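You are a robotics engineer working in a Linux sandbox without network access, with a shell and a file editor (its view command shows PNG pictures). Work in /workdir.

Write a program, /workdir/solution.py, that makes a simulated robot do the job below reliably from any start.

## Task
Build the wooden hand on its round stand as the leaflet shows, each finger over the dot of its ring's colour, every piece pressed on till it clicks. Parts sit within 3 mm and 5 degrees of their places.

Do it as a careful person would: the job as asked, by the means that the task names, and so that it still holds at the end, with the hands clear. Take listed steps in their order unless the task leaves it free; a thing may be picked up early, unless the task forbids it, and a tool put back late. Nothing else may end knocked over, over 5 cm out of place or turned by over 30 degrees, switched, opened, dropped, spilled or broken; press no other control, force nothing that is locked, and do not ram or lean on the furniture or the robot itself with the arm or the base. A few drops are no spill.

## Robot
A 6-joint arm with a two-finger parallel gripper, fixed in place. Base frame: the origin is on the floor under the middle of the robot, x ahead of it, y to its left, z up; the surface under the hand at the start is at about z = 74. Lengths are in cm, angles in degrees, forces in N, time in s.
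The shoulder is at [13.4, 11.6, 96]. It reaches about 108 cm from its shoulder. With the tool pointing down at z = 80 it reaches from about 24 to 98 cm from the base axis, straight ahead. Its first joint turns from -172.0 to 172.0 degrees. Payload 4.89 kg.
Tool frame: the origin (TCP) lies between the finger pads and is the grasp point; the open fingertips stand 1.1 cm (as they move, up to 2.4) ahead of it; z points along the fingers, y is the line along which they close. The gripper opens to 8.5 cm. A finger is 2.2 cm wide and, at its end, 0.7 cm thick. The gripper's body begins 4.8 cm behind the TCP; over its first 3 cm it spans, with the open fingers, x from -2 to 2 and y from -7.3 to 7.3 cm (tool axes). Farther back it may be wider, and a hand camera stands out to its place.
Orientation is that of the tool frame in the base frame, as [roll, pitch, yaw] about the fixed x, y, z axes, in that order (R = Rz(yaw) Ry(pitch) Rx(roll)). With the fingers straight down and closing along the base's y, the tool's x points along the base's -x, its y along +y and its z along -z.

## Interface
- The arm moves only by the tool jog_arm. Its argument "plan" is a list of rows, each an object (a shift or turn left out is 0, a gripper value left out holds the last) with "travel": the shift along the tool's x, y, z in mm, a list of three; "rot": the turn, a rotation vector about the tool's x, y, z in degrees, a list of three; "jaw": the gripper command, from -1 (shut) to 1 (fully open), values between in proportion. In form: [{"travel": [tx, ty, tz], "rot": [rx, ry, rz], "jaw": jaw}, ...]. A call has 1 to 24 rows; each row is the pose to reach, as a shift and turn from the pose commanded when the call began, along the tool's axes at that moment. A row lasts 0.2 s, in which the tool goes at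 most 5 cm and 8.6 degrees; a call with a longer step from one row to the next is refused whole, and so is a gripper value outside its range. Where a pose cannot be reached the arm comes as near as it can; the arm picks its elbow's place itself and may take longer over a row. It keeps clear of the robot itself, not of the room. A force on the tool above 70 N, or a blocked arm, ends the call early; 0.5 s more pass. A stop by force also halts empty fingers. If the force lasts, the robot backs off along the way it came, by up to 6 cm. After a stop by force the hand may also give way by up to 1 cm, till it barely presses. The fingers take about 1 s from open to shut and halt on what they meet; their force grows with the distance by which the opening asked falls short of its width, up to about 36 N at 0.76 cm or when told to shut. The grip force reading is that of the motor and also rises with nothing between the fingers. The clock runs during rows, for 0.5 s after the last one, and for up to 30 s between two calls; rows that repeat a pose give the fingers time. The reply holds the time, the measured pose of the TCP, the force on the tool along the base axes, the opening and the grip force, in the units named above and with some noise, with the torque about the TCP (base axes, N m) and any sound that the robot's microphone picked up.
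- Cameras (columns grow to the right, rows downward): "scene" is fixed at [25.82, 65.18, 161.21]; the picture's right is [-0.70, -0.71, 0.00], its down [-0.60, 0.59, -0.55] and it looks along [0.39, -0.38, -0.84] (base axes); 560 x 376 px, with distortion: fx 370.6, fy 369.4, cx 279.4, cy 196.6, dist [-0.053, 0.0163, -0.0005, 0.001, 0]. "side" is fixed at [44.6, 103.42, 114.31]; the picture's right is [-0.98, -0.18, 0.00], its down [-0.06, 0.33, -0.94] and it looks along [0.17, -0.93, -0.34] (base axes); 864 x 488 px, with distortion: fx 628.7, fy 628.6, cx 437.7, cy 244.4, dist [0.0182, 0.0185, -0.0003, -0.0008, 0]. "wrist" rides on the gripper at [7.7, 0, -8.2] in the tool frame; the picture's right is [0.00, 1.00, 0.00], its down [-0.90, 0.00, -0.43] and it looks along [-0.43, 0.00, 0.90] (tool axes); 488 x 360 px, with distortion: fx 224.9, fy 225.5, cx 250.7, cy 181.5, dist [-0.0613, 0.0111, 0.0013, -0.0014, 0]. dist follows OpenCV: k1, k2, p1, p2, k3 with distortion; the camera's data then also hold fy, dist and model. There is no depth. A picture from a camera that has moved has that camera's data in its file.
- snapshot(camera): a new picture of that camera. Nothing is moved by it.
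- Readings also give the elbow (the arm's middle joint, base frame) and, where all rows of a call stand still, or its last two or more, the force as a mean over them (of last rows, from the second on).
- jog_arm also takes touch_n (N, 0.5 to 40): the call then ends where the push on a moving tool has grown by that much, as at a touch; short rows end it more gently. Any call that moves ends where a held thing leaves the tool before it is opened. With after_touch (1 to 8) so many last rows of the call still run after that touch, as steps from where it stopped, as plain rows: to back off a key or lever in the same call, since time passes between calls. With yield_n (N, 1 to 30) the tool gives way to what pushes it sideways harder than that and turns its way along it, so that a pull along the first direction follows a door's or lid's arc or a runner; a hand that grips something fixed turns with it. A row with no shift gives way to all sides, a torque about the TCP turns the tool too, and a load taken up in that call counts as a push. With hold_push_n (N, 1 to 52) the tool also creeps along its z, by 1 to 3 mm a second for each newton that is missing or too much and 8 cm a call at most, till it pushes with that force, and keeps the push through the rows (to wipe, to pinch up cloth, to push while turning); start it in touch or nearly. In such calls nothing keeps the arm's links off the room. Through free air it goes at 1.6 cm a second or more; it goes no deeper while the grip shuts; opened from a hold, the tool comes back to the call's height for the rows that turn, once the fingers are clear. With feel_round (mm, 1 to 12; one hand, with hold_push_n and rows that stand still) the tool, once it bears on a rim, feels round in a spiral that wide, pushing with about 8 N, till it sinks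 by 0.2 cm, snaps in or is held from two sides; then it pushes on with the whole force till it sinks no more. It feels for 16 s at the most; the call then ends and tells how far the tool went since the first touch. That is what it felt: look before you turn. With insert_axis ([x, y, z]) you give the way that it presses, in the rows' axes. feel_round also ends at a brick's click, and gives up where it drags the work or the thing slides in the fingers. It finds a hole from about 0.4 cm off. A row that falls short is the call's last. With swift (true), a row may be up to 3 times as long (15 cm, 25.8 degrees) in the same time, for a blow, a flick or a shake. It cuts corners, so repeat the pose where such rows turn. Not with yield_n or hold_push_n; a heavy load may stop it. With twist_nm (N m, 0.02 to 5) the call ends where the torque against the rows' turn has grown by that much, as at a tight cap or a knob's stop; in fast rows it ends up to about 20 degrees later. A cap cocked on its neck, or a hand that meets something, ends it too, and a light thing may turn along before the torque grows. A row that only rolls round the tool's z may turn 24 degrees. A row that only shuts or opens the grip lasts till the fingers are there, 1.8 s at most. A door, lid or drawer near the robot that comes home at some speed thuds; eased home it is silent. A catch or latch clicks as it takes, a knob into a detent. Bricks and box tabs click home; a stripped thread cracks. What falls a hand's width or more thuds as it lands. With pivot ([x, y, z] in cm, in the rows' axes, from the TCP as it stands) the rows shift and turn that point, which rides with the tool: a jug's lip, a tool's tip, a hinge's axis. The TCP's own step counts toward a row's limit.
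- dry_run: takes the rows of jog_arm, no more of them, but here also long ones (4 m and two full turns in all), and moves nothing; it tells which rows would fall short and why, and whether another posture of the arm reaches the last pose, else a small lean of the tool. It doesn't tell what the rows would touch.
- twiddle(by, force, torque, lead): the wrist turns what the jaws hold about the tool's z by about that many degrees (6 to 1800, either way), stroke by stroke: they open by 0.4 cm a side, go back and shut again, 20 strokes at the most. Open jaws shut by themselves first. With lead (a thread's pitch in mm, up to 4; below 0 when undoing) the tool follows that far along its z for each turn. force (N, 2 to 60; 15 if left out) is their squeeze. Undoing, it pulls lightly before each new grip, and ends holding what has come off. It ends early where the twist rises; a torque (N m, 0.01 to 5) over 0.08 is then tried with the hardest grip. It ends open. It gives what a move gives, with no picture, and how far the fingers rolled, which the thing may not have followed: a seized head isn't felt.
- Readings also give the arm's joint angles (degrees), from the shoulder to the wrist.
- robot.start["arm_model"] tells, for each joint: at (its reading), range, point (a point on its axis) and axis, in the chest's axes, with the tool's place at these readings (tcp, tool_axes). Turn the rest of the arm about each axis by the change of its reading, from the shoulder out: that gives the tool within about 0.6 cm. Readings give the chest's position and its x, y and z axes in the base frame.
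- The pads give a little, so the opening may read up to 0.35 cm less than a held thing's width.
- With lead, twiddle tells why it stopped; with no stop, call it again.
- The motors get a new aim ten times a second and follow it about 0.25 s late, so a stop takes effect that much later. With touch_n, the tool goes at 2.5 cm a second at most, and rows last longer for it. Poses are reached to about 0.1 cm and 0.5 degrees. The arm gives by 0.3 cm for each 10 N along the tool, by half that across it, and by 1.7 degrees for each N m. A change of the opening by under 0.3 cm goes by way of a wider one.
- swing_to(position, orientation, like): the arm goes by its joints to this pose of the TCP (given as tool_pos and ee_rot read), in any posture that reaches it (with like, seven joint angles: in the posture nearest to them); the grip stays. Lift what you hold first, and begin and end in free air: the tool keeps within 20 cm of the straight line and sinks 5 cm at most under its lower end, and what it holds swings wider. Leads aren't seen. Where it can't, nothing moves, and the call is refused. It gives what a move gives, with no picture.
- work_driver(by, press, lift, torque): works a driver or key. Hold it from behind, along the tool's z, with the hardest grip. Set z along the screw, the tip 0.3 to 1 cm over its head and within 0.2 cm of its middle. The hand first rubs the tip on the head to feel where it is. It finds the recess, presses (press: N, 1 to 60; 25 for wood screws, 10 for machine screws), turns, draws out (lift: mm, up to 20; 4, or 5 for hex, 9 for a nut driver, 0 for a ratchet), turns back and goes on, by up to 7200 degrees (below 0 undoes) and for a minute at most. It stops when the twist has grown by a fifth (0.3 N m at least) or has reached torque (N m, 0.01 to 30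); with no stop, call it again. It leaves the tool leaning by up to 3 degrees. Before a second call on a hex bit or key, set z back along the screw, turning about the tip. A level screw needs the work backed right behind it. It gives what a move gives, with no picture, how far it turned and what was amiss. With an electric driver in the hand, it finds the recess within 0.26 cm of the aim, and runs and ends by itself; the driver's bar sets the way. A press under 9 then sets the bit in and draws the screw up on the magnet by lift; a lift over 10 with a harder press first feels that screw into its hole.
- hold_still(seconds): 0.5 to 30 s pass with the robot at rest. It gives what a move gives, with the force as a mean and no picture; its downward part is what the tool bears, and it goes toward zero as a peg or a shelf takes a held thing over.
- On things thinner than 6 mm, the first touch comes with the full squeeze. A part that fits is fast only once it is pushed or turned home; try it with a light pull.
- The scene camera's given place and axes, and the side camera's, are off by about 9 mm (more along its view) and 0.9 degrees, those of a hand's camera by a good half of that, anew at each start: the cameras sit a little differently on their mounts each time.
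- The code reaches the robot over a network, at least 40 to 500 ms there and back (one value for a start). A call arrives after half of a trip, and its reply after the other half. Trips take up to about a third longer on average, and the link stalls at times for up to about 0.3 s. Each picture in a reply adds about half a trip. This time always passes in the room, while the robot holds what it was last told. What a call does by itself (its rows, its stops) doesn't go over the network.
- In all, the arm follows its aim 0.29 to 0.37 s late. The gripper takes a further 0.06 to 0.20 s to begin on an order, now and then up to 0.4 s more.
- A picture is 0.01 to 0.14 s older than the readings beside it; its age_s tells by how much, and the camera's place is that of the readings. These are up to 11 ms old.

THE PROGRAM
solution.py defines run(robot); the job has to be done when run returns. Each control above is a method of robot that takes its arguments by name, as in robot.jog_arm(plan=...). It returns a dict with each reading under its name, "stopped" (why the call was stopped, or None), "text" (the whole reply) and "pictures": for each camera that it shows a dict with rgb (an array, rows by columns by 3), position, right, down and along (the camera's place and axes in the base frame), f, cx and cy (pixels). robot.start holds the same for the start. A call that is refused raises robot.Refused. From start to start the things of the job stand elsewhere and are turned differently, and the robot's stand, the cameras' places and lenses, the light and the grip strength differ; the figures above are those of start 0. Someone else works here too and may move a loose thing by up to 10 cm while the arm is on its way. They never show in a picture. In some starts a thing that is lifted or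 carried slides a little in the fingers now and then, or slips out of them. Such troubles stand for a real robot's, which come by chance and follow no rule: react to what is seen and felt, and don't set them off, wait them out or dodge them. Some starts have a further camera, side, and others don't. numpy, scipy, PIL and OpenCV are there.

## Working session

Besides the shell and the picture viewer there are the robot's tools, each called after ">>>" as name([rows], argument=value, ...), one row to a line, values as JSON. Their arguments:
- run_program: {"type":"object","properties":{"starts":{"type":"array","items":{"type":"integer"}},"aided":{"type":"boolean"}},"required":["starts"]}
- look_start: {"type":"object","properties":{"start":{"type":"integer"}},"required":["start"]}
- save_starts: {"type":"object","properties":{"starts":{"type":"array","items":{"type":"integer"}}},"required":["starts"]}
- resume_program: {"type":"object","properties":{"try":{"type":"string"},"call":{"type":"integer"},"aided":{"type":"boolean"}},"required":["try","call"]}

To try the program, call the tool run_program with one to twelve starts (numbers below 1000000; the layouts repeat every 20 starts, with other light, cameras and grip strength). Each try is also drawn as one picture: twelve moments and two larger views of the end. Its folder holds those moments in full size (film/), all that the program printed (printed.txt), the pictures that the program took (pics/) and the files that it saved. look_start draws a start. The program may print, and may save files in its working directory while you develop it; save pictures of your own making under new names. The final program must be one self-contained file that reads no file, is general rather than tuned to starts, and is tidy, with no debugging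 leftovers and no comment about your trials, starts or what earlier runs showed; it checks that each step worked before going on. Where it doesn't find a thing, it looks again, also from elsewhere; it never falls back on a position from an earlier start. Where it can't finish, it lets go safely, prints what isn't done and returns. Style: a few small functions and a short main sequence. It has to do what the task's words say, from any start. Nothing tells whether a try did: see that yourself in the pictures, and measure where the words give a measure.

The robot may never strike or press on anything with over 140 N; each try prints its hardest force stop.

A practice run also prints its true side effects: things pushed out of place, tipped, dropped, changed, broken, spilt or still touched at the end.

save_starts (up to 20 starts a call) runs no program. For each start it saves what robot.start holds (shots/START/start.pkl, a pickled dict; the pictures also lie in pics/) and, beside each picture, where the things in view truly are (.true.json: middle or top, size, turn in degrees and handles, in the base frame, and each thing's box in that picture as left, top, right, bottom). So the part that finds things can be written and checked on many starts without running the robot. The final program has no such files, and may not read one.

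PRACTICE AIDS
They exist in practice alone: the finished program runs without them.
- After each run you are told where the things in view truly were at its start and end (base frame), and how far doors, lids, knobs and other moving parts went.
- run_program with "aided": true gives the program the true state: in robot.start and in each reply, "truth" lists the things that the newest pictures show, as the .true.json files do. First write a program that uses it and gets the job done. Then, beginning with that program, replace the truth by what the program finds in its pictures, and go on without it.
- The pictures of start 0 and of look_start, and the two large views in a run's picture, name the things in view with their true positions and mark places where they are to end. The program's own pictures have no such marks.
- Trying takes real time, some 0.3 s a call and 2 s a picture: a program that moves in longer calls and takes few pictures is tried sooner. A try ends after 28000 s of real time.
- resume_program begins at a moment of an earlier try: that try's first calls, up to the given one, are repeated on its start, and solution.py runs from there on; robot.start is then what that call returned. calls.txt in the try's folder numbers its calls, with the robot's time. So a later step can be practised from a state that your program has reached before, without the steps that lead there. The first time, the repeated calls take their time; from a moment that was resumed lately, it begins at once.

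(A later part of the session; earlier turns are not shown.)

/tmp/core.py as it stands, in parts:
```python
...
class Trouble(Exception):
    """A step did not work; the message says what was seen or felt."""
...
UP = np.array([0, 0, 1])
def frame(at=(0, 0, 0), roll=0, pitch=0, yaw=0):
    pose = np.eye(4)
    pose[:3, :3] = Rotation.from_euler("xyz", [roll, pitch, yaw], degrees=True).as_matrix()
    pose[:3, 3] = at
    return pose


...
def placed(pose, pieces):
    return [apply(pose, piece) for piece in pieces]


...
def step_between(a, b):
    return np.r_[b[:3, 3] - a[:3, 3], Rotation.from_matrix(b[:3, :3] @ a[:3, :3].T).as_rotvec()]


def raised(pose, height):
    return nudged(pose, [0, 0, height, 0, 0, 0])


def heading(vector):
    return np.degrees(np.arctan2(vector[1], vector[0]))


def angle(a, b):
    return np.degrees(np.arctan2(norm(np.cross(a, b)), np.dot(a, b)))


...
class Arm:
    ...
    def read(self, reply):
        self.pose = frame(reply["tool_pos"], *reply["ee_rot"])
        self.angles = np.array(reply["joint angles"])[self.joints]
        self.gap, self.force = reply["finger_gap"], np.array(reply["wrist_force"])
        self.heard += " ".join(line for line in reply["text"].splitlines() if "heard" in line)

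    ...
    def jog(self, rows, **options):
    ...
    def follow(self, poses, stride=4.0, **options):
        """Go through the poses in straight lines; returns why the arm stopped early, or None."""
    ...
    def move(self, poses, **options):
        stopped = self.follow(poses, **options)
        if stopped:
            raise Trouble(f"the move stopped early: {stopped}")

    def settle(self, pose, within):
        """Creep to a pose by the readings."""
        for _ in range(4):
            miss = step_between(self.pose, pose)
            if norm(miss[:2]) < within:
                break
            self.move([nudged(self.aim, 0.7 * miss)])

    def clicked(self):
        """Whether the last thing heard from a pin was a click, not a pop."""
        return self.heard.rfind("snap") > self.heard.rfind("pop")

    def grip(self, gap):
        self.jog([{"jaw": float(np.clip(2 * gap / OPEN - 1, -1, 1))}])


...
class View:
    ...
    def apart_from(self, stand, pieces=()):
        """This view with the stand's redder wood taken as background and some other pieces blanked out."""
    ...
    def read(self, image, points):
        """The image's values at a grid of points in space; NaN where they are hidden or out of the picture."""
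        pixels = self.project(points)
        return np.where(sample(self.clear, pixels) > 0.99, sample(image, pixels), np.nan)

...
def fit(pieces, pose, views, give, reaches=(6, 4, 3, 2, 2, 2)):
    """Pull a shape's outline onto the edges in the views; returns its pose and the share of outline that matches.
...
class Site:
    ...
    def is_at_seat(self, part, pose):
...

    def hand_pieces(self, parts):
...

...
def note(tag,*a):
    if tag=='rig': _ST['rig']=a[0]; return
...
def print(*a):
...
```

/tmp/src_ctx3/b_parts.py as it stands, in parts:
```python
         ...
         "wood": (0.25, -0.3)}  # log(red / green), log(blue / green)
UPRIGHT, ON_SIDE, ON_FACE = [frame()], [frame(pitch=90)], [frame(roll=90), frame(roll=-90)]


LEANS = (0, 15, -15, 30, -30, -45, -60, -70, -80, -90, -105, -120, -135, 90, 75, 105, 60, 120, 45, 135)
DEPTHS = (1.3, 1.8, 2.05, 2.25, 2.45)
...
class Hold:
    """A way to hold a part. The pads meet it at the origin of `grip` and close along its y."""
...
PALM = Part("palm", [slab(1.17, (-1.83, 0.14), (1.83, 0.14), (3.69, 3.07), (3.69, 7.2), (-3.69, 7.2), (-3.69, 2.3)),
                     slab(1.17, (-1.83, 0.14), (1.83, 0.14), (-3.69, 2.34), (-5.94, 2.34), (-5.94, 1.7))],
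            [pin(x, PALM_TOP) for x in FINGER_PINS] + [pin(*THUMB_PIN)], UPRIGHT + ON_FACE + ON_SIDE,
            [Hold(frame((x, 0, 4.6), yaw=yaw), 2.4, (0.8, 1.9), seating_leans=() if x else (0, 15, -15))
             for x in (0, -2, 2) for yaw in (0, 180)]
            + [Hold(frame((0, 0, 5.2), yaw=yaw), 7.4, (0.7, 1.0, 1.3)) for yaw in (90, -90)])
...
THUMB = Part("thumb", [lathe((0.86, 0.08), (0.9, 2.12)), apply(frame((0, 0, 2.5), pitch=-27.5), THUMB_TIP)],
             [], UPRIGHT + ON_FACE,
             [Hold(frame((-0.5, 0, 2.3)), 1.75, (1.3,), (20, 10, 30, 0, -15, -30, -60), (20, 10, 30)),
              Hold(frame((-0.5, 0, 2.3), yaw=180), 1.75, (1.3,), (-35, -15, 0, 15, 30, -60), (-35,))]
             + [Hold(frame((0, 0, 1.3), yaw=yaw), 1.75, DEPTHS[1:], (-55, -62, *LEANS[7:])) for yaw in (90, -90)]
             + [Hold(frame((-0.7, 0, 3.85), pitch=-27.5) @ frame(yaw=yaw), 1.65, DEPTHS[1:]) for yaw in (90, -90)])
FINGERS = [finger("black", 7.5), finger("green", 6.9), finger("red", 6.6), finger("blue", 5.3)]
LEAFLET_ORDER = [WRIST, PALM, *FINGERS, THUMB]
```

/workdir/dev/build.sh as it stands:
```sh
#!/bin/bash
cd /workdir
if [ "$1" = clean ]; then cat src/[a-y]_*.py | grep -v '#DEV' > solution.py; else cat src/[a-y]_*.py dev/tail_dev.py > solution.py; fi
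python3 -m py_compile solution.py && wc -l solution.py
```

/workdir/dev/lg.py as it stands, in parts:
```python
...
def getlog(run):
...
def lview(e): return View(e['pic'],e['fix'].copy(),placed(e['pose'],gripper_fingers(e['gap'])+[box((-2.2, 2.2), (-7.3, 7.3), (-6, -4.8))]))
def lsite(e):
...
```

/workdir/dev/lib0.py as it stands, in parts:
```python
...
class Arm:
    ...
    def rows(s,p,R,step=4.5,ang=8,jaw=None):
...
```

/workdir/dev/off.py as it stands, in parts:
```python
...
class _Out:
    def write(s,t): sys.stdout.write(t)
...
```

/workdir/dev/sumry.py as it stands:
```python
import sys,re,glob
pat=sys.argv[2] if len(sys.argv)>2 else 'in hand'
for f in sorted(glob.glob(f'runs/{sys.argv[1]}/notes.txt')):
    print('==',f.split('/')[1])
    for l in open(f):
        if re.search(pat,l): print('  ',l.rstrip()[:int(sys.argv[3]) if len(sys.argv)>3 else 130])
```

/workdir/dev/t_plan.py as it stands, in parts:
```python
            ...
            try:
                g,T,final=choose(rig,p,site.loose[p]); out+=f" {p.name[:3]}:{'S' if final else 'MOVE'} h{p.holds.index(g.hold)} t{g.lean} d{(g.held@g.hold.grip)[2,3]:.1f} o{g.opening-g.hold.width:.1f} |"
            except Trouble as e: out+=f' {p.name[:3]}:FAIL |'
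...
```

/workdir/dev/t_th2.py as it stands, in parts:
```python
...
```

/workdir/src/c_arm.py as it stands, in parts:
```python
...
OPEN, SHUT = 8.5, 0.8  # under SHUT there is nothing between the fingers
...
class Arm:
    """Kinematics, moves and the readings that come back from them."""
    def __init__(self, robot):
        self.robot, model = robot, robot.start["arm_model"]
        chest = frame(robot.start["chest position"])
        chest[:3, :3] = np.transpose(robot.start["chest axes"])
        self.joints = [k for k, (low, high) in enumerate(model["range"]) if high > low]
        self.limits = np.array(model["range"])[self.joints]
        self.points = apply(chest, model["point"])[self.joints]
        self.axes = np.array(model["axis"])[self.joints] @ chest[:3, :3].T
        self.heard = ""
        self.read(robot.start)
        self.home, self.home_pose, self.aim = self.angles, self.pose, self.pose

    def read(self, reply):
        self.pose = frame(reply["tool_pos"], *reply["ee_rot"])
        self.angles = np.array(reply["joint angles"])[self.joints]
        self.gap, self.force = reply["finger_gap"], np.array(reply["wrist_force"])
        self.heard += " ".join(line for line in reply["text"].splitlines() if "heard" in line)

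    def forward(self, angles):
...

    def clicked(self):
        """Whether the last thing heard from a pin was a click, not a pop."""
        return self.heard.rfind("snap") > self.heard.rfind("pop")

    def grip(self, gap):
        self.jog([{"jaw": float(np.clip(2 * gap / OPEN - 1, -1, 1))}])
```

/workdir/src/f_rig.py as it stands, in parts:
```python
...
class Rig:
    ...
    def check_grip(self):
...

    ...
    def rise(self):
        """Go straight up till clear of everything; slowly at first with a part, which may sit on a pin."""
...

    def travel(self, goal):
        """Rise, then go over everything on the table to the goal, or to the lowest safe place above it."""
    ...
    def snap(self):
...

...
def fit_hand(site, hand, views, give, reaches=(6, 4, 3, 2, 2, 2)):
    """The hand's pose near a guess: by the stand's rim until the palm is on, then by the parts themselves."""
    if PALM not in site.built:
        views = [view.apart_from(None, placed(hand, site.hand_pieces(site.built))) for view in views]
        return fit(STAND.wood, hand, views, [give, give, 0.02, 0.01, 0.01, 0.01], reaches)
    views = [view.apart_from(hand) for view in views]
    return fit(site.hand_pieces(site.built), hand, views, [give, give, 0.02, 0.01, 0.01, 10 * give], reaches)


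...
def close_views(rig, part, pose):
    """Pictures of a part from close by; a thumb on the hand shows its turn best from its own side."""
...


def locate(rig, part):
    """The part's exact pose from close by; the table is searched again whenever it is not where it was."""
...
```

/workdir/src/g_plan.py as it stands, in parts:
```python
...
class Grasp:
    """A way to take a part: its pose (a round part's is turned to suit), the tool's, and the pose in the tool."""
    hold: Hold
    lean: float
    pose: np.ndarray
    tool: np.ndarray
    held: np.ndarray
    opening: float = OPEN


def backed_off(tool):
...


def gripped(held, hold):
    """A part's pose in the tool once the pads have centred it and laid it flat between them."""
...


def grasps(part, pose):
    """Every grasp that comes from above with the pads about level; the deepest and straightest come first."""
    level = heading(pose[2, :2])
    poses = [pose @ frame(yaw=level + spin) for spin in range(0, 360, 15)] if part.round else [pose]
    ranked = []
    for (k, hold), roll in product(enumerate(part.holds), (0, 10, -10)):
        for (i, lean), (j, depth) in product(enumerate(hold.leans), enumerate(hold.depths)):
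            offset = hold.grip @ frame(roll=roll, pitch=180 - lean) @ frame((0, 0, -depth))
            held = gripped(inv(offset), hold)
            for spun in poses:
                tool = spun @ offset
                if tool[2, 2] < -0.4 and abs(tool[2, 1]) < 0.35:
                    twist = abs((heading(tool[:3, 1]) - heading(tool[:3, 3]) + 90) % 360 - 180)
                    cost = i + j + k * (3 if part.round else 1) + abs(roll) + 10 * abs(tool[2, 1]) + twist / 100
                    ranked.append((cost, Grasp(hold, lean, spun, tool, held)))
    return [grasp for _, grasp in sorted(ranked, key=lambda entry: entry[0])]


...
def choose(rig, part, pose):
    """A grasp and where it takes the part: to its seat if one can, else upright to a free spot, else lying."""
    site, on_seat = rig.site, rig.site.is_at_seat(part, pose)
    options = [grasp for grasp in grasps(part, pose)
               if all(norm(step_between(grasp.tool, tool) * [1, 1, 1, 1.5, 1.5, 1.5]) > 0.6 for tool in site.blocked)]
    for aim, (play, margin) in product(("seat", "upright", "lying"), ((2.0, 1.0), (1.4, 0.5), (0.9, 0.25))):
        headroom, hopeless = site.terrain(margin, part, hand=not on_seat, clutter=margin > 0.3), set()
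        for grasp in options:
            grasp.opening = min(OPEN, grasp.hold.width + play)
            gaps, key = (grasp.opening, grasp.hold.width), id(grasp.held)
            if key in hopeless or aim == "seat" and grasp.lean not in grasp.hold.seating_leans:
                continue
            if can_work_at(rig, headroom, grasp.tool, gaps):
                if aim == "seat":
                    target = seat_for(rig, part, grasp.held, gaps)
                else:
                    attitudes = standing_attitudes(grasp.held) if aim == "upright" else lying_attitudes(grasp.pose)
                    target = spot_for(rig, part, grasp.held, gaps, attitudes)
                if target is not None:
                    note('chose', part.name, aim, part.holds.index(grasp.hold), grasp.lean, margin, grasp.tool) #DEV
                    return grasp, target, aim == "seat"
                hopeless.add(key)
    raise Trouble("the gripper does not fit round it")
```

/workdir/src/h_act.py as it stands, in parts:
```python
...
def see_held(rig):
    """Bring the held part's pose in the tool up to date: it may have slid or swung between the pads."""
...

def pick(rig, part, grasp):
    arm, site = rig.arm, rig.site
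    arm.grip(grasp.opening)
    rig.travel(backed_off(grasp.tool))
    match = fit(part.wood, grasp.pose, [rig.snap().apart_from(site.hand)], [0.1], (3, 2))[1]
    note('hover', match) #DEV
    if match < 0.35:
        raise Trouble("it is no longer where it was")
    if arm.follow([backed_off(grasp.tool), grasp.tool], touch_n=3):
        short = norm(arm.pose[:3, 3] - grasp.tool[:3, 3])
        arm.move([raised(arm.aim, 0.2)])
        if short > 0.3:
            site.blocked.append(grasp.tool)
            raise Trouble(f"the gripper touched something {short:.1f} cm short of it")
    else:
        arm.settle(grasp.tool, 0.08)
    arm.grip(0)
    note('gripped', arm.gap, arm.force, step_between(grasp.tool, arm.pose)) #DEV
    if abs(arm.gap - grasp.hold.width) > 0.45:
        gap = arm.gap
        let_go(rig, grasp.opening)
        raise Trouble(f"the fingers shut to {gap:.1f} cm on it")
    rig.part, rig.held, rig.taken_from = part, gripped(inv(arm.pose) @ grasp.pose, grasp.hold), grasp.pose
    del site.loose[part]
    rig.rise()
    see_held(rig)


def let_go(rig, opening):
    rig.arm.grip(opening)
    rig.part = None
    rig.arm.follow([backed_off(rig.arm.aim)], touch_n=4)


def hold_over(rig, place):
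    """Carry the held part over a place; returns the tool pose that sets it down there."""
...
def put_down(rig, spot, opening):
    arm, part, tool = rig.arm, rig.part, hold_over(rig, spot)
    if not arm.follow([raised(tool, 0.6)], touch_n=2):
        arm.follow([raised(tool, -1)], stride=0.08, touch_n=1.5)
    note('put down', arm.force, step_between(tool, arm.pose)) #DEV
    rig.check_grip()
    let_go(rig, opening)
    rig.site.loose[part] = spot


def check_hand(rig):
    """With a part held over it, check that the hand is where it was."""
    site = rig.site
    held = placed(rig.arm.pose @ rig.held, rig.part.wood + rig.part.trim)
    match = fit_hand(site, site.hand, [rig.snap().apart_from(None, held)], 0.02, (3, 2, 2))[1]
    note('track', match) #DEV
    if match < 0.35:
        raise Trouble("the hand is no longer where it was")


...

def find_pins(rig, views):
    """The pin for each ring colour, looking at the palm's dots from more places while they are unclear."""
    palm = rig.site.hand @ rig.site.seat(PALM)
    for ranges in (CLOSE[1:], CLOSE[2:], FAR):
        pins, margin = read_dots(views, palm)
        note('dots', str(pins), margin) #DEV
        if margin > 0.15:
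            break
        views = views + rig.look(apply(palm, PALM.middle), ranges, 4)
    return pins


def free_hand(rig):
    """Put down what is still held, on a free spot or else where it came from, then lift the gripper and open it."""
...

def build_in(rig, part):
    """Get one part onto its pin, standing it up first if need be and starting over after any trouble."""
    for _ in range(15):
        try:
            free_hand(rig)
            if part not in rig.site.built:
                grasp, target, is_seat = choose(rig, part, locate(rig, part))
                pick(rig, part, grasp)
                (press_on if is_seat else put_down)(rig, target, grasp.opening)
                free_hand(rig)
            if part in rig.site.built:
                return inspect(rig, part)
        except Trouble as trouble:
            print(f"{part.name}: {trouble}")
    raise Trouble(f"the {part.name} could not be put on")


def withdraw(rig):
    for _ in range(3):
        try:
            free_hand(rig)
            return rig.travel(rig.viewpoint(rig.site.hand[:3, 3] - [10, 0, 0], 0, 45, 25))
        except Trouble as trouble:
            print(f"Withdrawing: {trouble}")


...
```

```bash
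cd /workdir && python3 - <<'E'
def sub(f,a,b):
    s=open(f).read(); assert s.count(a)==1,(f,a,s.count(a)); open(f,'w').write(s.replace(a,b))
B='src/b_parts.py'
sub(B,'[frame(roll=90), frame(roll=-90)]\n\n\nLEANS','[frame(roll=90), frame(roll=-90)]\nARCHED = [frame(roll=67, pitch=-60), frame(roll=-67, pitch=-60)]\nLEANS')
sub(B,'[], UPRIGHT + ON_FACE,\n','[], UPRIGHT + ON_FACE + ARCHED,\n')
sub(B,'''             + [Hold(frame((0, 0, 1.3), yaw=yaw), 1.75, DEPTHS[1:], (-55, -62, *LEANS[7:])) for yaw in (90, -90)]
             + [Hold(frame((-0.7, 0, 3.85), pitch=-27.5) @ frame(yaw=yaw), 1.65, DEPTHS[1:]) for yaw in (90, -90)])''',
'''             + [Hold(frame((0, 0, 1.3), yaw=yaw), 1.75, DEPTHS[1:], (-55, -62, *LEANS[7:]))
                for yaw in (90, -90, 27, -27)]
             + [Hold(frame((-0.7, 0, 3.85), pitch=-27.5) @ frame(yaw=yaw), 1.65, DEPTHS[1:])
                for yaw in (90, -90, 27, -27)])''')
G='src/g_plan.py'
sub(G,'''    hold: Hold
    lean: float
''','''    hold: Hold
    can_seat: bool
''')
sub(G,'''            held = gripped(inv(offset), hold)
''','''            held = gripped(inv(offset), hold)
            can_seat = lean in hold.seating_leans and not (roll and part is THUMB)  # slanting pads twist the thumb
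''')
sub(G,'Grasp(hold, lean, spun, tool, held)','Grasp(hold, can_seat, spun, tool, held)')
sub(G,'aim == "seat" and grasp.lean not in grasp.hold.seating_leans','aim == "seat" and not grasp.can_seat')
sub(G,'grasp.lean, margin','round(angle(grasp.held[:3,2],-UP)), margin')
F='src/f_rig.py'
sub(F,'''by the stand's rim until the palm is on, then by the parts themselves."""''','''by the stand's rim until the palm is on, then by the palm and the fingers."""''')
sub(F,'''    views = [view.apart_from(hand) for view in views]
    return fit(site.hand_pieces(site.built), hand, views, [give, give, 0.02, 0.01, 0.01, 10 * give], reaches)''','''    pieces, views = site.hand_pieces(site.built[:-1] if THUMB in site.built else site.built), [view.apart_from(hand) for view in views]
    return fit(pieces, hand, views, [give, give, 0.02, 0.01, 0.01, 10 * give], reaches)''')
sub(F,'''    pieces, views = site.hand_pieces(site.built[:-1] if THUMB in site.built else site.built), [view.apart_from(hand) for view in views]
''','''    pieces = site.hand_pieces(part for part in site.built if part is not THUMB)
    views = [view.apart_from(hand) for view in views]
''')
H='src/h_act.py'
s=open(H).read()
a=s.index('def pick('); b=s.index('def let_go(')
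s=s[:a]+'''def check_hand(rig, part, pose):
    """With a part on or over it, check that the hand is where it was."""
    view = rig.snap().apart_from(None, placed(pose, part.wood + part.trim))
    match = fit_hand(rig.site, rig.site.hand, [view], 0.02, (3, 2, 2))[1]
    note('track', match) #DEV
    if match < 0.35:
        raise Trouble("the hand is no longer where it was")


def reach_for(rig, part, grasp):
    """Bring the open fingers round a part, with a last look on the way in case it has been moved."""
    arm, site = rig.arm, rig.site
    arm.grip(grasp.opening)
    rig.travel(backed_off(grasp.tool))
    if site.is_at_seat(part, grasp.pose):
        check_hand(rig, part, grasp.pose)
    elif fit(part.wood, grasp.pose, [rig.snap().apart_from(site.hand)], [0.1], (3, 2))[1] < 0.35:
        raise Trouble("it is no longer where it was")
    if arm.follow([backed_off(grasp.tool), grasp.tool], touch_n=3):
        short = norm(arm.pose[:3, 3] - grasp.tool[:3, 3])
        arm.move([raised(arm.aim, 0.2)])
        if short > 0.3:
            site.blocked.append(grasp.tool)
            raise Trouble(f"the gripper touched something {short:.1f} cm short of it")
    else:
        arm.settle(grasp.tool, 0.08)


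def take_hold(rig, part, grasp):
    arm = rig.arm
    reach_for(rig, part, grasp)
    arm.grip(0)
    note('gripped', arm.gap, arm.force, step_between(grasp.tool, arm.pose)) #DEV
    if abs(arm.gap - grasp.hold.width) > 0.45:
        gap = arm.gap
        let_go(rig, grasp.opening)
        raise Trouble(f"the fingers shut to {gap:.1f} cm on it")
    rig.part, rig.held, rig.taken_from = part, gripped(inv(arm.pose) @ grasp.pose, grasp.hold), grasp.pose
    del rig.site.loose[part]


'''+s[b:]
a=s.index('def check_hand(rig):'); b=s.index('def find_pins(')
s=s[:a]+'''def press_home(rig, opening):
    """Press the held part down its pin, feeling round for the hole if need be, and let go once it has clicked."""
    arm = rig.arm
    for push, spiral in ((12, 3), (18, 5)):
        if not arm.clicked():
            rig.check_grip()
            arm.jog([{}] * 10, hold_push_n=push, insert_axis=(-arm.aim[2, :3]).tolist(), feel_round=spiral)
            note('felt', arm.heard, arm.force, arm.pose) #DEV
    if not arm.clicked():
        raise Trouble("it did not click")
    rig.site.built.append(rig.part)
    let_go(rig, opening)


def put_on(rig, seat, opening):
    arm, tool = rig.arm, hold_over(rig, rig.site.hand @ seat)
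    check_hand(rig, rig.part, arm.pose @ rig.held)
    arm.heard = ""
    if not arm.follow([raised(tool, 2.8)], touch_n=2.5):
        arm.settle(raised(tool, 2.8), 0.04)
        note('settled', step_between(tool, arm.pose)) #DEV
        arm.follow([raised(arm.aim, -3.2)], stride=0.25, touch_n=2.5)
    note('touched', arm.heard, arm.force, step_between(tool, arm.pose), tool) #DEV
    if arm.pose[2, 3] - tool[2, 3] > 4.2:
        raise Trouble("it met something well above its pin")
    press_home(rig, opening)


def carry(rig, part):
    """Take a loose part to its pin or, if no grasp allows that, to where it can be taken better."""
    grasp, target, is_seat = choose(rig, part, locate(rig, part))
    take_hold(rig, part, grasp)
    rig.rise()
    see_held(rig)
    (put_on if is_seat else put_down)(rig, target, grasp.opening)


def inspect(rig, part):
    """Look at the part just pressed on; returns by how much it is twisted. If it is not there it counts as loose."""
    site, seat = rig.site, rig.site.seat(part)
    views = close_views(rig, part, site.hand @ seat)
    hand, _ = fit_hand(site, site.hand, views, 0.5)
    alone = [view.apart_from(hand, placed(hand, site.hand_pieces(site.built[:-1]))) for view in views]
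    pose, match = fit(part.wood, hand @ seat, alone, [0.05, 0.05, 0.2, 0.1, 0.1, 20], (5, 4, 3, 2, 2, 2, 2))
    note('inspected', part.name, match, step_between(hand @ seat, pose), hand) #DEV
    if match < 0.4 or norm(pose[:3, 3] - (hand @ seat)[:3, 3]) > 0.3 or not rig.arm.clicked():
        site.loose[site.built.pop()] = pose
        raise Trouble("it is not seen in its place")
    site.hand = hand
    if part is PALM:
        site.pins = find_pins(rig, views)
        return heading((inv(site.board) @ hand)[:3, 1])
    return 0 if part.round else heading((inv(hand) @ pose)[:3, 0])


def true_up(rig, part, twist):
    """Ease a twisted part off its catch, turn it true on its pin and press it home again."""
    arm, site = rig.arm, rig.site
    if part is PALM:
        site.hand = site.hand @ frame(yaw=-twist)
    seat = site.hand @ site.seat(part)
    site.loose[site.built.pop()] = pose = seat @ frame(yaw=twist)
    grasp = choose(rig, part, pose)[0]
    take_hold(rig, part, grasp)
    arm.move([raised(arm.aim, 0.7)], stride=0.1)
    note('eased', arm.heard, arm.force, arm.pose) #DEV
    if arm.clicked():
        raise Trouble("it did not come off its catch")
    arm.move([seat @ inv(pose) @ arm.aim])
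    press_home(rig, grasp.opening)


'''+s[b:]
a=s.index('def build_in('); b=s.index('def withdraw(')
s=s[:a]+'''def build_in(rig, part):
    """Work on one part until it is seen to sit true on its pin, starting over after any trouble."""
    for _ in range(25):
        try:
            free_hand(rig)
            if part not in rig.site.built:
                carry(rig, part)
                continue
            twist = inspect(rig, part)
            note('twist', twist) #DEV
            if abs(twist) < 2.2:
                return
            true_up(rig, part, twist)
        except Trouble as trouble:
            print(f"{part.name}: {trouble}")
    raise Trouble(f"the {part.name} could not be put on true")


'''+s[b:]
open(H,'w').write(s)
sub('dev/t_plan.py','t{g.lean}','t{angle(g.held[:3,2],-UP):.0f}')
E
dev/build.sh; cat /tmp/drop1.txt; pgrep -f t_drop; cat > dev/t_hov.py <<'E'
from lg import *
for run in ('018_start13','018_start15','018_start33'):
    L=getlog(run); out=[]
    for e in L:
        s=lsite(e)
        if THUMB in s.loose and s.pins and s.is_at_seat(THUMB,s.loose[THUMB]) and e['gap']<5 and not e['part']:
            out.append(round(fit_hand(s,s.hand,[lview(e).apart_from(None,placed(s.loose[THUMB],THUMB.wood))],0.02,(3,2,2))[1],2))
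    print(run,np.array(out))
E
python3 dev/t_hov.py
```

```text
1203 solution.py
17 thumb X rel hand [-8. -0. -1.] r 55.0 board x -13.0 axis -77 near 1.0 t 5
2 blue- X rel hand [ 5.  6. -1.] r 77.0 board x -0.0 axis -65 near 1.2 t 14
0 palm X rel hand [14. -7. -1.] r 77.0 board x 9.0 axis 1 near 0.9 t 2
2 wrist X rel hand [23.  4. -1.] r 92.0 board x 18.0 axis -42 near 11.7 t 2
4377
018_start13 [0.77 0.74 0.77 0.77 0.77 0.73 0.73 0.74 0.78 0.76 0.8  0.76 0.74 0.76]
018_start15 [0.82 0.88 0.87 0.78 0.27 0.28 0.28 0.26 0.26 0.24 0.27 0.25 0.39 0.56]
018_start33 [0.86 0.85 0.85 0.85 0.85 0.85 0.86 0.87 0.87 0.85 0.86 0.85 0.86 0.85]
```

```bash
cd /workdir && python3 - <<'E'
def sub(f,a,b):
    s=open(f).read(); assert s.count(a)==1,(f,a,s.count(a)); open(f,'w').write(s.replace(a,b))
sub('src/h_act.py','''[view], 0.02, (3, 2, 2))[1]
    note('track', match) #DEV
    if match < 0.35:
''','''[view], 0.1, (4, 3, 2, 2))[1]
    note('track', match) #DEV
    if match < 0.4:
        rig.site.loose.pop(part, None)
''')
E
sed -i 's/0.02,(3,2,2)/0.1,(4,3,2,2)/' dev/t_hov.py; python3 dev/t_hov.py | grep start15; dev/build.sh; cat > /tmp/x1.py <<'E'

_put_on=put_on; _first={PALM:6,THUMB:-9}
def put_on(rig, seat, opening):
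    _put_on(rig, seat@frame(yaw=_first.pop(rig.part,0)), opening)
E
cat /tmp/x1.py >> solution.py
```

```text
018_start15 [0.81 0.88 0.87 0.87 0.83 0.88 0.89 0.84 0.9  0.87 0.83 0.87 0.82 0.86]
1204 solution.py
```

>>> run_program(starts=[6,13,15,11], aided=true)

```text
start 6: the program ran to its end; ended at 674 s after 306 calls; force stops 0; side effects: none; picture: runs/019_start6/film.png
truly, at the start (base frame, cm): wooden wrist middle [47.5, 33.1, 76.9], turned -159.0 degrees; wooden palm middle [80.1, 32.1, 78.9], turned -38.0 degrees; black-ringed finger middle [61.5, 46.5, 78.5], turned -90.0 degrees; green-ringed finger middle [61.5, 17.5, 78.2], turned -90.0 degrees; red-ringed finger middle [68.0, 10.5, 78.1], turned -90.0 degrees; blue-ringed finger middle [42.8, 45.5, 76.6], turned 102.0 degrees; wooden thumb middle [61.6, 42.6, 77.4], turned -145.0 degrees
truly, at the end (base frame, cm): wooden wrist middle [64.9, 31.5, 79.6], turned 171.0 degrees; wooden palm middle [64.9, 32.7, 85.4], turned -90.0 degrees; black-ringed finger middle [64.9, 32.5, 92.3], turned 139.0 degrees; green-ringed finger middle [64.9, 30.6, 92.0], turned 164.0 degrees; red-ringed finger middle [64.9, 34.4, 91.8], turned 170.0 degrees; blue-ringed finger middle [64.9, 28.7, 91.2], turned -31.0 degrees; wooden thumb middle [64.9, 37.1, 86.4], turned -90.0 degrees; round hand stand middle [64.9, 31.5, 76.3], turned -90.0 degrees; wooden hand drawing board middle [70.0, 31.5, 74.9], turned -90.0 degrees
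built 7 cpu 55

start 13: the program ran to its end; ended at 730 s after 350 calls; force stops 0; side effects: none; picture: runs/019_start13/film.png
truly, at the start (base frame, cm): wooden wrist middle [74.7, 57.0, 77.7], turned -99.0 degrees; wooden palm middle [49.4, 22.6, 78.1], turned 32.0 degrees; black-ringed finger middle [61.5, 51.5, 78.5], turned -90.0 degrees; green-ringed finger middle [61.5, 22.5, 78.2], turned -90.0 degrees; red-ringed finger middle [68.0, 15.5, 78.1], turned -90.0 degrees; blue-ringed finger middle [50.2, 44.0, 76.6], turned -105.0 degrees; wooden thumb middle [74.1, 65.8, 77.4], turned 31.0 degrees; round hand stand middle [65.0, 36.5, 76.3], turned -90.0 degrees; wooden hand drawing board middle [70.0, 36.5, 74.9], turned -90.0 degrees
truly, at the end (base frame, cm): wooden wrist middle [65.0, 36.5, 79.6], turned -149.0 degrees; wooden palm middle [65.0, 37.7, 85.4], turned -90.0 degrees; black-ringed finger middle [65.0, 37.5, 92.3], turned 136.0 degrees; green-ringed finger middle [65.0, 35.6, 92.0], turned 164.0 degrees; red-ringed finger middle [65.0, 39.4, 91.8], turned 164.0 degrees; blue-ringed finger middle [65.0, 33.7, 91.2], turned 132.0 degrees; wooden thumb middle [64.9, 42.1, 86.4], turned -90.0 degrees; round hand stand middle [65.0, 36.5, 76.3], turned -90.0 degrees; wooden hand drawing board middle [70.0, 36.5, 74.9], turned -90.0 degrees
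built 7 cpu 56

start 15: the program ran to its end; ended at 1365 s after 498 calls; force stops 0; side effects: none; picture: runs/019_start15/film.png
truly, at the start (base frame, cm): wooden wrist middle [54.8, 52.1, 76.9], turned 178.0 degrees; wooden palm middle [80.5, 34.6, 78.9], turned -86.0 degrees; black-ringed finger middle [66.5, 51.5, 78.5], turned -90.0 degrees; green-ringed finger middle [66.5, 22.5, 78.2], turned -90.0 degrees; red-ringed finger middle [73.0, 15.5, 78.1], turned -90.0 degrees; blue-ringed finger middle [58.5, 35.1, 76.6], turned 41.0 degrees; wooden thumb middle [45.2, 50.7, 76.6], turned -9.0 degrees
truly, at the end (base frame, cm): wooden wrist middle [70.0, 36.5, 79.6], turned 71.0 degrees; wooden palm middle [70.0, 37.7, 85.4], turned -90.0 degrees; black-ringed finger middle [70.0, 37.5, 92.3], turned 143.0 degrees; green-ringed finger middle [70.0, 35.6, 92.0], turned 157.0 degrees; red-ringed finger middle [70.0, 39.4, 91.8], turned 163.0 degrees; blue-ringed finger middle [70.0, 33.7, 91.2], turned -75.0 degrees; wooden thumb middle [70.0, 42.1, 86.4], turned -90.0 degrees; round hand stand middle [70.0, 36.5, 76.3], turned -90.0 degrees; wooden hand drawing board middle [75.0, 36.5, 74.9], turned -90.0 degrees
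palm: the move stopped early: stopped in row 6: the held thing left the tool; the commanded pose is now the measured one
thumb: the move stopped early: stopped in row 23: the held thing left the tool; the commanded pose is now the measured one
built 7 cpu 150

start 11: the program ran to its end; ended at 785 s after 318 calls; force stops 0; side effects: none; picture: runs/019_start11/film.png
truly, at the start (base frame, cm): wooden wrist middle [72.2, 39.1, 77.7], turned 88.0 degrees; wooden palm middle [67.6, 54.0, 78.9], turned 95.0 degrees; black-ringed finger middle [51.5, 51.5, 78.5], turned -90.0 degrees; green-ringed finger middle [51.5, 22.5, 78.2], turned -90.0 degrees; red-ringed finger middle [58.0, 15.5, 78.1], turned -90.0 degrees; blue-ringed finger middle [39.0, 48.1, 76.6], turned 98.0 degrees; wooden thumb middle [69.5, 33.3, 77.4], turned -36.0 degrees; round hand stand middle [55.0, 36.5, 76.3], turned -90.0 degrees; wooden hand drawing board middle [60.0, 36.5, 74.9], turned -90.0 degrees; wooden hand leaflet middle [87.6, 37.3, 87.3], turned -92.0 degrees
truly, at the end (base frame, cm): wooden wrist middle [55.0, 36.6, 79.6], turned 51.0 degrees; wooden palm middle [55.0, 37.7, 85.4], turned -90.0 degrees; black-ringed finger middle [55.0, 37.5, 92.3], turned 132.0 degrees; green-ringed finger middle [55.0, 35.6, 92.0], turned 152.0 degrees; red-ringed finger middle [55.0, 39.4, 91.8], turned 158.0 degrees; blue-ringed finger middle [55.0, 33.7, 91.2], turned -47.0 degrees; wooden thumb middle [55.0, 42.1, 86.4], turned -91.0 degrees; round hand stand middle [55.0, 36.6, 76.3], turned -90.0 degrees; wooden hand drawing board middle [60.0, 36.5, 74.9], turned -90.0 degrees
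built 7 cpu 51
```

```bash
cd /workdir && cat /tmp/drop1.txt | tail -n +5; python3 dev/sumry.py '019*' 'eased|twist (-?[1-9]|-?0\.[0-9])|dots' 100 | sed 's/{.*}//'; sed -n '/inspected wrist/,/inspected palm/p' runs/019_start15/notes.txt | grep -vE 'settled|track|surveyed|hover|PRINT|seen [^p]|changed by' | sed 's/stopped in row//; s/; the commanded pose is now the measured one//' | cut -c1-130
```

```text
[(('finger', 'LUS'), 15), (('finger', 'US'), 75), (('finger', 'X'), 1), (('palm', 'LUS'), 4), (('palm', 'US'), 20), (('palm', 'X'), 1), (('thumb', 'LUS'), 6), (('thumb', 'US'), 6), (('thumb', 'X'), 1), (('wrist', 'LUS'), 8), (('wrist', 'US'), 10), (('wrist', 'X'), 1)] 2683
== 019_start11
   [106 p35 t270] dots  0.91
   [106 p35 t270] twist 6.28
   [114 p36 t293] eased heard: snapheard: pop [-0.2,0.4,-1.5] [54.95,36.59,87.36,-179.8,-0.2,96.1]
   [126 p39 t319] dots  0.92
   [126 p39 t319] twist -0.10
   [297 p89 t734] twist -8.03
   [305 p90 t756] eased heard: snapheard: pop [0.5,0.0,0.2] [55.12,42.6,87.76,179.8,20.3,81.5]
   [317 p93 t779] twist -1.10
== 019_start13
   [102 p35 t228] dots  0.83
   [102 p35 t228] twist 5.23
   [110 p36 t248] eased heard: snapheard: pop, pop [0.0,0.1,-1.2] [64.9,36.61,87.49,179.8,-0.2,95.2]
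   [122 p39 t269] dots  0.90
   [122 p39 t269] twist 0.22
   [326 p95 t683] twist -16.87
   [337 p96 t706] eased heard: snapheard: pop [-2.6,-1.4,-0.5] [65.26,42.54,87.81,-179.9,20.0,74.2]
   [349 p99 t725] twist 0.00
== 019_start15
   [157 p52 t438] dots  0.78
   [157 p52 t438] twist 6.35
   [167 p53 t462] eased heard: snapheard: pop [0.0,0.0,-1.2] [69.98,36.5,87.5,179.9,0.2,96.4]
   [179 p56 t487] dots  0.90
   [179 p56 t487] twist 0.03
   [476 p153 t1312] twist -6.86
   [485 p154 t1334] eased heard: snapheard: pop [-0.9,-1.0,1.0] [70.12,42.58,87.81,179.9,20.3,83.7]
   [497 p157 t1358] twist 0.83
== 019_start6
   [100 p35 t229] dots  0.61
   [100 p35 t229] twist 5.55
   [107 p36 t248] eased heard: snapheard: pop [-1.6,-0.1,-0.9] [64.96,31.53,87.44,179.9,-0.1,95.3]
   [119 p39 t272] dots  0.77
   [119 p39 t272] twist 0.19
   [285 p89 t630] twist -7.70
   [293 p90 t648] eased heard: snapheard: pop [-0.1,0.4,-0.3] [65.02,37.55,87.86,179.9,19.9,82.0]
   [305 p93 t668] twist 1.91
[70 p25 t196] inspected wrist 0.77 [0.01,-0.0,0.01,0.0,0.0,-0.7] [69.94,36.45,76.65,0.0,-0.0,-89.8]
[70 p25 t196] twist 0
[76 p28 t210] seen palm 0.86 [80.6,33.42,74.74,0.0,0.0,-85.8]
[76 p28 t210] chose palm seat 0 0 0.25 [80.6,33.42,80.14,180.0,-0.0,94.2]
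[83 p29 t228] gripped 2.41 [-0.5,0.0,0.3] [-0.08,0.03,0.06,-0.3,0.1,0.1]
[85 p29 t234]    > jog_arm []  6: the held thing left the tool [80.47, 33.36, 91.15] 0.0
[101 p36 t280] seen palm 0.85 [79.41,32.3,76.47,80.9,14.5,-76.4]
[107 p39 t304] seen palm 0.83 [79.37,32.38,76.49,80.5,14.8,-75.7]
[107 p39 t304] chose palm upright 6 80 0.25 [74.49,30.73,78.0,165.2,0.5,-165.8]
[113 p40 t326] gripped 7.53 [0.4,0.1,2.7] [0.05,0.05,0.12,-0.0,-0.1,-0.0]
[116 p41 t332] in hand 0.76 [-0.0,-0.02,0.02,-0.2,0.0,0.1]
[120 p42 t341] in hand 0.76 [-0.03,-0.0,0.06,0.1,0.3,0.0]
[122 p42 t349] put down [0.0,0.5,-1.1] [0.03,-0.07,2.04,-0.1,-0.2,-0.1]
[131 p45 t372] seen palm 0.73 [48.4,29.99,73.99,0.0,0.0,-137.9]
[131 p45 t372] chose palm seat 1 0 1.00 [48.4,29.99,79.39,-180.0,0.0,-137.9]
[137 p46 t394] gripped 2.38 [0.5,-0.4,0.0] [0.06,0.01,0.02,0.3,-0.0,-0.3]
[140 p47 t399] in hand 0.77 [-0.03,-0.02,0.25,0.0,-0.3,-0.5]
[142 p48 t404] in hand 0.74 [-0.02,0.06,-0.09,0.1,-0.8,0.1]
[146 p49 t413] touched  [-0.4,0.4,-0.2] [-0.01,-0.05,1.01,-0.2,-0.1,0.3] [69.96,36.49,86.92,179.8,-1.0,-84.2]
[147 p49 t417]    > jog_arm ['heard: snap']  10: it sank and bears again, or is held from two sides [70.0, 36.53, 86.74] 2.38
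[147 p49 t417] felt heard: snap [-0.7,0.0,0.5] [70.0,36.53,86.74,179.9,-0.2,-83.9]
[157 p52 t438] inspected palm 0.78 [0.0,0.01,-0.03,0.0,-0.0,0.0] [69.97,36.45,76.63,0.0,-0.0,-83.7]
```

```bash
cd /workdir && sed -n '/eased/,+4p' runs/019_start13/notes.txt | sed 's/stopped in row//; s/; the commanded pose is now the measured one//' | cut -c1-150; sed -n '/inspected blue/,/twist -16/p' runs/019_start13/notes.txt | grep -vE 'settled|track|surveyed|hover|PRINT|changed by' | sed 's/stopped in row//; s/; the commanded pose is now the measured one//' | cut -c1-130; python3 dev/t_th2.py '019*'; sed -n '120,124p' runs/019_start15/calls.txt | cut -c1-300; grep -h 'put down' runs/01[389]*/notes.txt | sed 's/.*\] \[//' | cut -d, -f3 | xargs
```

```text
[110 p36 t248] eased heard: snapheard: pop, pop [0.0,0.1,-1.2] [64.9,36.61,87.49,179.8,-0.2,95.2]
[112 p36 t252]    > jog_arm ['heard: snap, snap']  8: it sank and bears again, or is held from two sides [64.95, 36.56, 86.75] 2.38
[112 p36 t252] felt heard: snapheard: pop, popheard: snap, snap [0.5,-1.0,0.7] [64.95,36.56,86.75,179.9,-0.2,90.2]
[122 p39 t269] inspected palm 0.84 [0.01,0.01,-0.04,0.0,-0.0,-0.0] [64.89,36.56,76.62,-0.0,-0.0,-89.5]
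[122 p39 t269] dots {'red': -2.85, 'black': -0.95, 'green': 0.95, 'blue': 2.85} 0.90
[337 p96 t706] eased heard: snapheard: pop [-2.6,-1.4,-0.5] [65.26,42.54,87.81,-179.9,20.0,74.2]
[339 p96 t710]    > jog_arm ['heard: snap']  9: it sank and bears again, or is held from two sides [64.96, 42.58, 87.13] 1.81
[339 p96 t710] felt heard: snapheard: popheard: snap [-0.7,-0.6,-0.5] [64.96,42.58,87.13,-179.8,20.5,90.8]
[349 p99 t725] inspected thumb 0.90 [-0.0,0.0,0.09,-0.0,0.0,0.0] [64.94,36.54,76.62,-0.0,-0.0,-89.2]
[349 p99 t725] twist 0.00
[262 p79 t545] inspected blue-ringed finger 0.97 [0.0,-0.01,-0.01,0.0,0.0,2.5] [64.88,36.54,76.62,0.0,-0.0,-89.5]
[262 p79 t545] twist 0
[268 p82 t559] seen thumb 0.96 [74.4,66.03,74.87,0.0,-0.0,31.5]
[268 p82 t559] chose thumb upright 0 20 1.00 [73.48,65.74,78.37,-170.0,20.0,-148.5]
[275 p83 t575] gripped 1.80 [0.3,1.1,2.5] [-0.03,0.02,0.14,-0.0,-0.1,-0.1]
[278 p84 t580] in hand 0.76 [-0.02,0.05,-0.04,0.0,2.4,-0.0]
[281 p85 t586] in hand 0.69 [0.03,0.03,0.04,0.0,0.3,-0.0]
[284 p85 t597] put down [-0.4,1.0,0.4] [0.15,-0.13,0.0,-0.2,-0.0,0.0]
[294 p88 t616] seen thumb 0.97 [49.1,66.87,74.02,-0.0,-0.0,43.3]
[294 p88 t616] chose thumb seat 0 20 1.00 [48.41,66.22,77.54,-180.0,20.0,-136.7]
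[301 p89 t634] gripped 1.80 [0.8,-0.5,0.7] [0.01,0.04,-0.0,-0.1,-0.2,-0.0]
[304 p90 t638] in hand 0.83 [0.03,0.01,0.09,-0.0,0.2,-0.0]
[307 p91 t645] in hand 0.47 [-0.01,-0.04,-0.07,-0.0,0.2,0.0]
[315 p92 t661] touched  [-0.2,-0.6,1.2] [-0.17,0.14,0.99,-0.0,-0.1,-0.0] [64.99,42.54,87.16,-180.0,20.5,81.5]
[316 p92 t668]    > jog_arm ['heard: snap']  10: it sank and bears again, or is held from two sides [65.1, 42.53, 87.18] 1.77
[316 p92 t668] felt heard: snap [0.4,0.0,0.7] [65.1,42.53,87.18,-179.3,20.0,81.2]
[326 p95 t683] inspected thumb 0.89 [0.01,-0.0,0.13,0.0,0.0,-16.9] [64.93,36.55,76.62,-0.0,-0.0,-89.1]
[326 p95 t683] twist -16.87
start11: | 1.4 0.9 0.3 0.2 final -9.0
start13: | 3.1 -10.9(t7) -10.8(t3) | -0.3 -0.3 -0.5 -0.5 final -16.0
start15: | 0.0 0.0 -35.8 | -2.9 -3.3 -2.8 -2.8 final -7.0
start6: | 0.9 1.9 2.2 2.2 final -7.0
120 341.9 s snapshot
121 344.1 s jog_arm
122 349.3 s jog_arm
123 351.4 s jog_arm
124 354.2 s jog_arm
-0.08 -0.08 -0.05 -0.41 0.15 0.14 0.09 0.05 0.06 -0.0 0.03 -0.03 -0.17 -0.42 0.11 5.5 -0.02 -0.03 0.05 -0.13 -0.63 0.0 2.04 0.28
```

```bash
cd /workdir && python3 - <<'E'
def sub(f,a,b):
    s=open(f).read(); assert s.count(a)==1,(f,a,s.count(a)); open(f,'w').write(s.replace(a,b))
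A='src/c_arm.py'; H='src/h_act.py'
sub(A,'        self.heard = ""\n','        self.clicks = 0  # catches heard to take, less those heard to let go\n')
sub(A,'''        self.heard += " ".join(line for line in reply["text"].splitlines() if "heard" in line)
''','''        heard = " ".join(line for line in reply["text"].splitlines() if "heard" in line)
        self.clicks += heard.count("snap") - heard.count("pop")
''')
sub(A,'''    def clicked(self):
        """Whether the last thing heard from a pin was a click, not a pop."""
        return self.heard.rfind("snap") > self.heard.rfind("pop")

''','')
s=open(H).read().replace('not arm.clicked()','arm.clicks < 1').replace('not rig.arm.clicked()','rig.arm.clicks < 1').replace('if arm.clicked()','if arm.clicks > 0').replace('arm.heard = ""','arm.clicks = 0').replace('arm.heard','arm.clicks'); open(H,'w').write(s)
sub(H,'''    if not arm.follow([raised(tool, 0.6)], touch_n=2):
        arm.follow([raised(tool, -1)], stride=0.08, touch_n=1.5)
    note('put down', arm.force, step_between(tool, arm.pose)) #DEV
''','''    if arm.follow([raised(tool, 0.6)], touch_n=2):
        note('early touch', arm.force, step_between(tool, arm.pose)) #DEV
        arm.move([raised(arm.aim, 0.4)])
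    arm.follow([raised(tool, -1)], stride=0.08, touch_n=1.5)
    note('put down', arm.force, step_between(tool, arm.pose)) #DEV
''')
E
cat > dev/x_drop.py <<'E'

_jog=Arm.jog; _rng=np.random.default_rng(); _drops={}
def _jog2(self, rows, **options):
    rig=_ST['rig']
    if rig.part and self.gap>SHUT and 'travel' in rows[0] and 'hold_push_n' not in options and len(rows)>6 and _drops.get(rig.part,0)<1 and _rng.random()<0.35 and self.clicks<1+9*(rig.part not in rig.site.loose):
        k=int(_rng.integers(1,len(rows)-3))
        if (self.pose@frame(np.array(rows[k]['travel'])/10))[2,3]>84:
            _drops[rig.part]=1; rows=[dict(r) for r in rows[:k+3]]; rows[k]['jaw']=min(1,2*(self.gap+1.2)/OPEN-1)
            _jog(self,rows); note('TESTDROP',rig.part.name,self.pose); _jog(self,[{'jaw':-1}]); self.aim=self.pose
            return 'test drop'
    return _jog(self,rows,**options)
Arm.jog=_jog2
_pr=print
def print(*a):
    note('PRINT',*a) if 'test drop' in str(a[0]) or 'slipped' in str(a[0]) else _pr(*a)
E
dev/build.sh; cat dev/x_drop.py >> solution.py
```

```text
1203 solution.py
```

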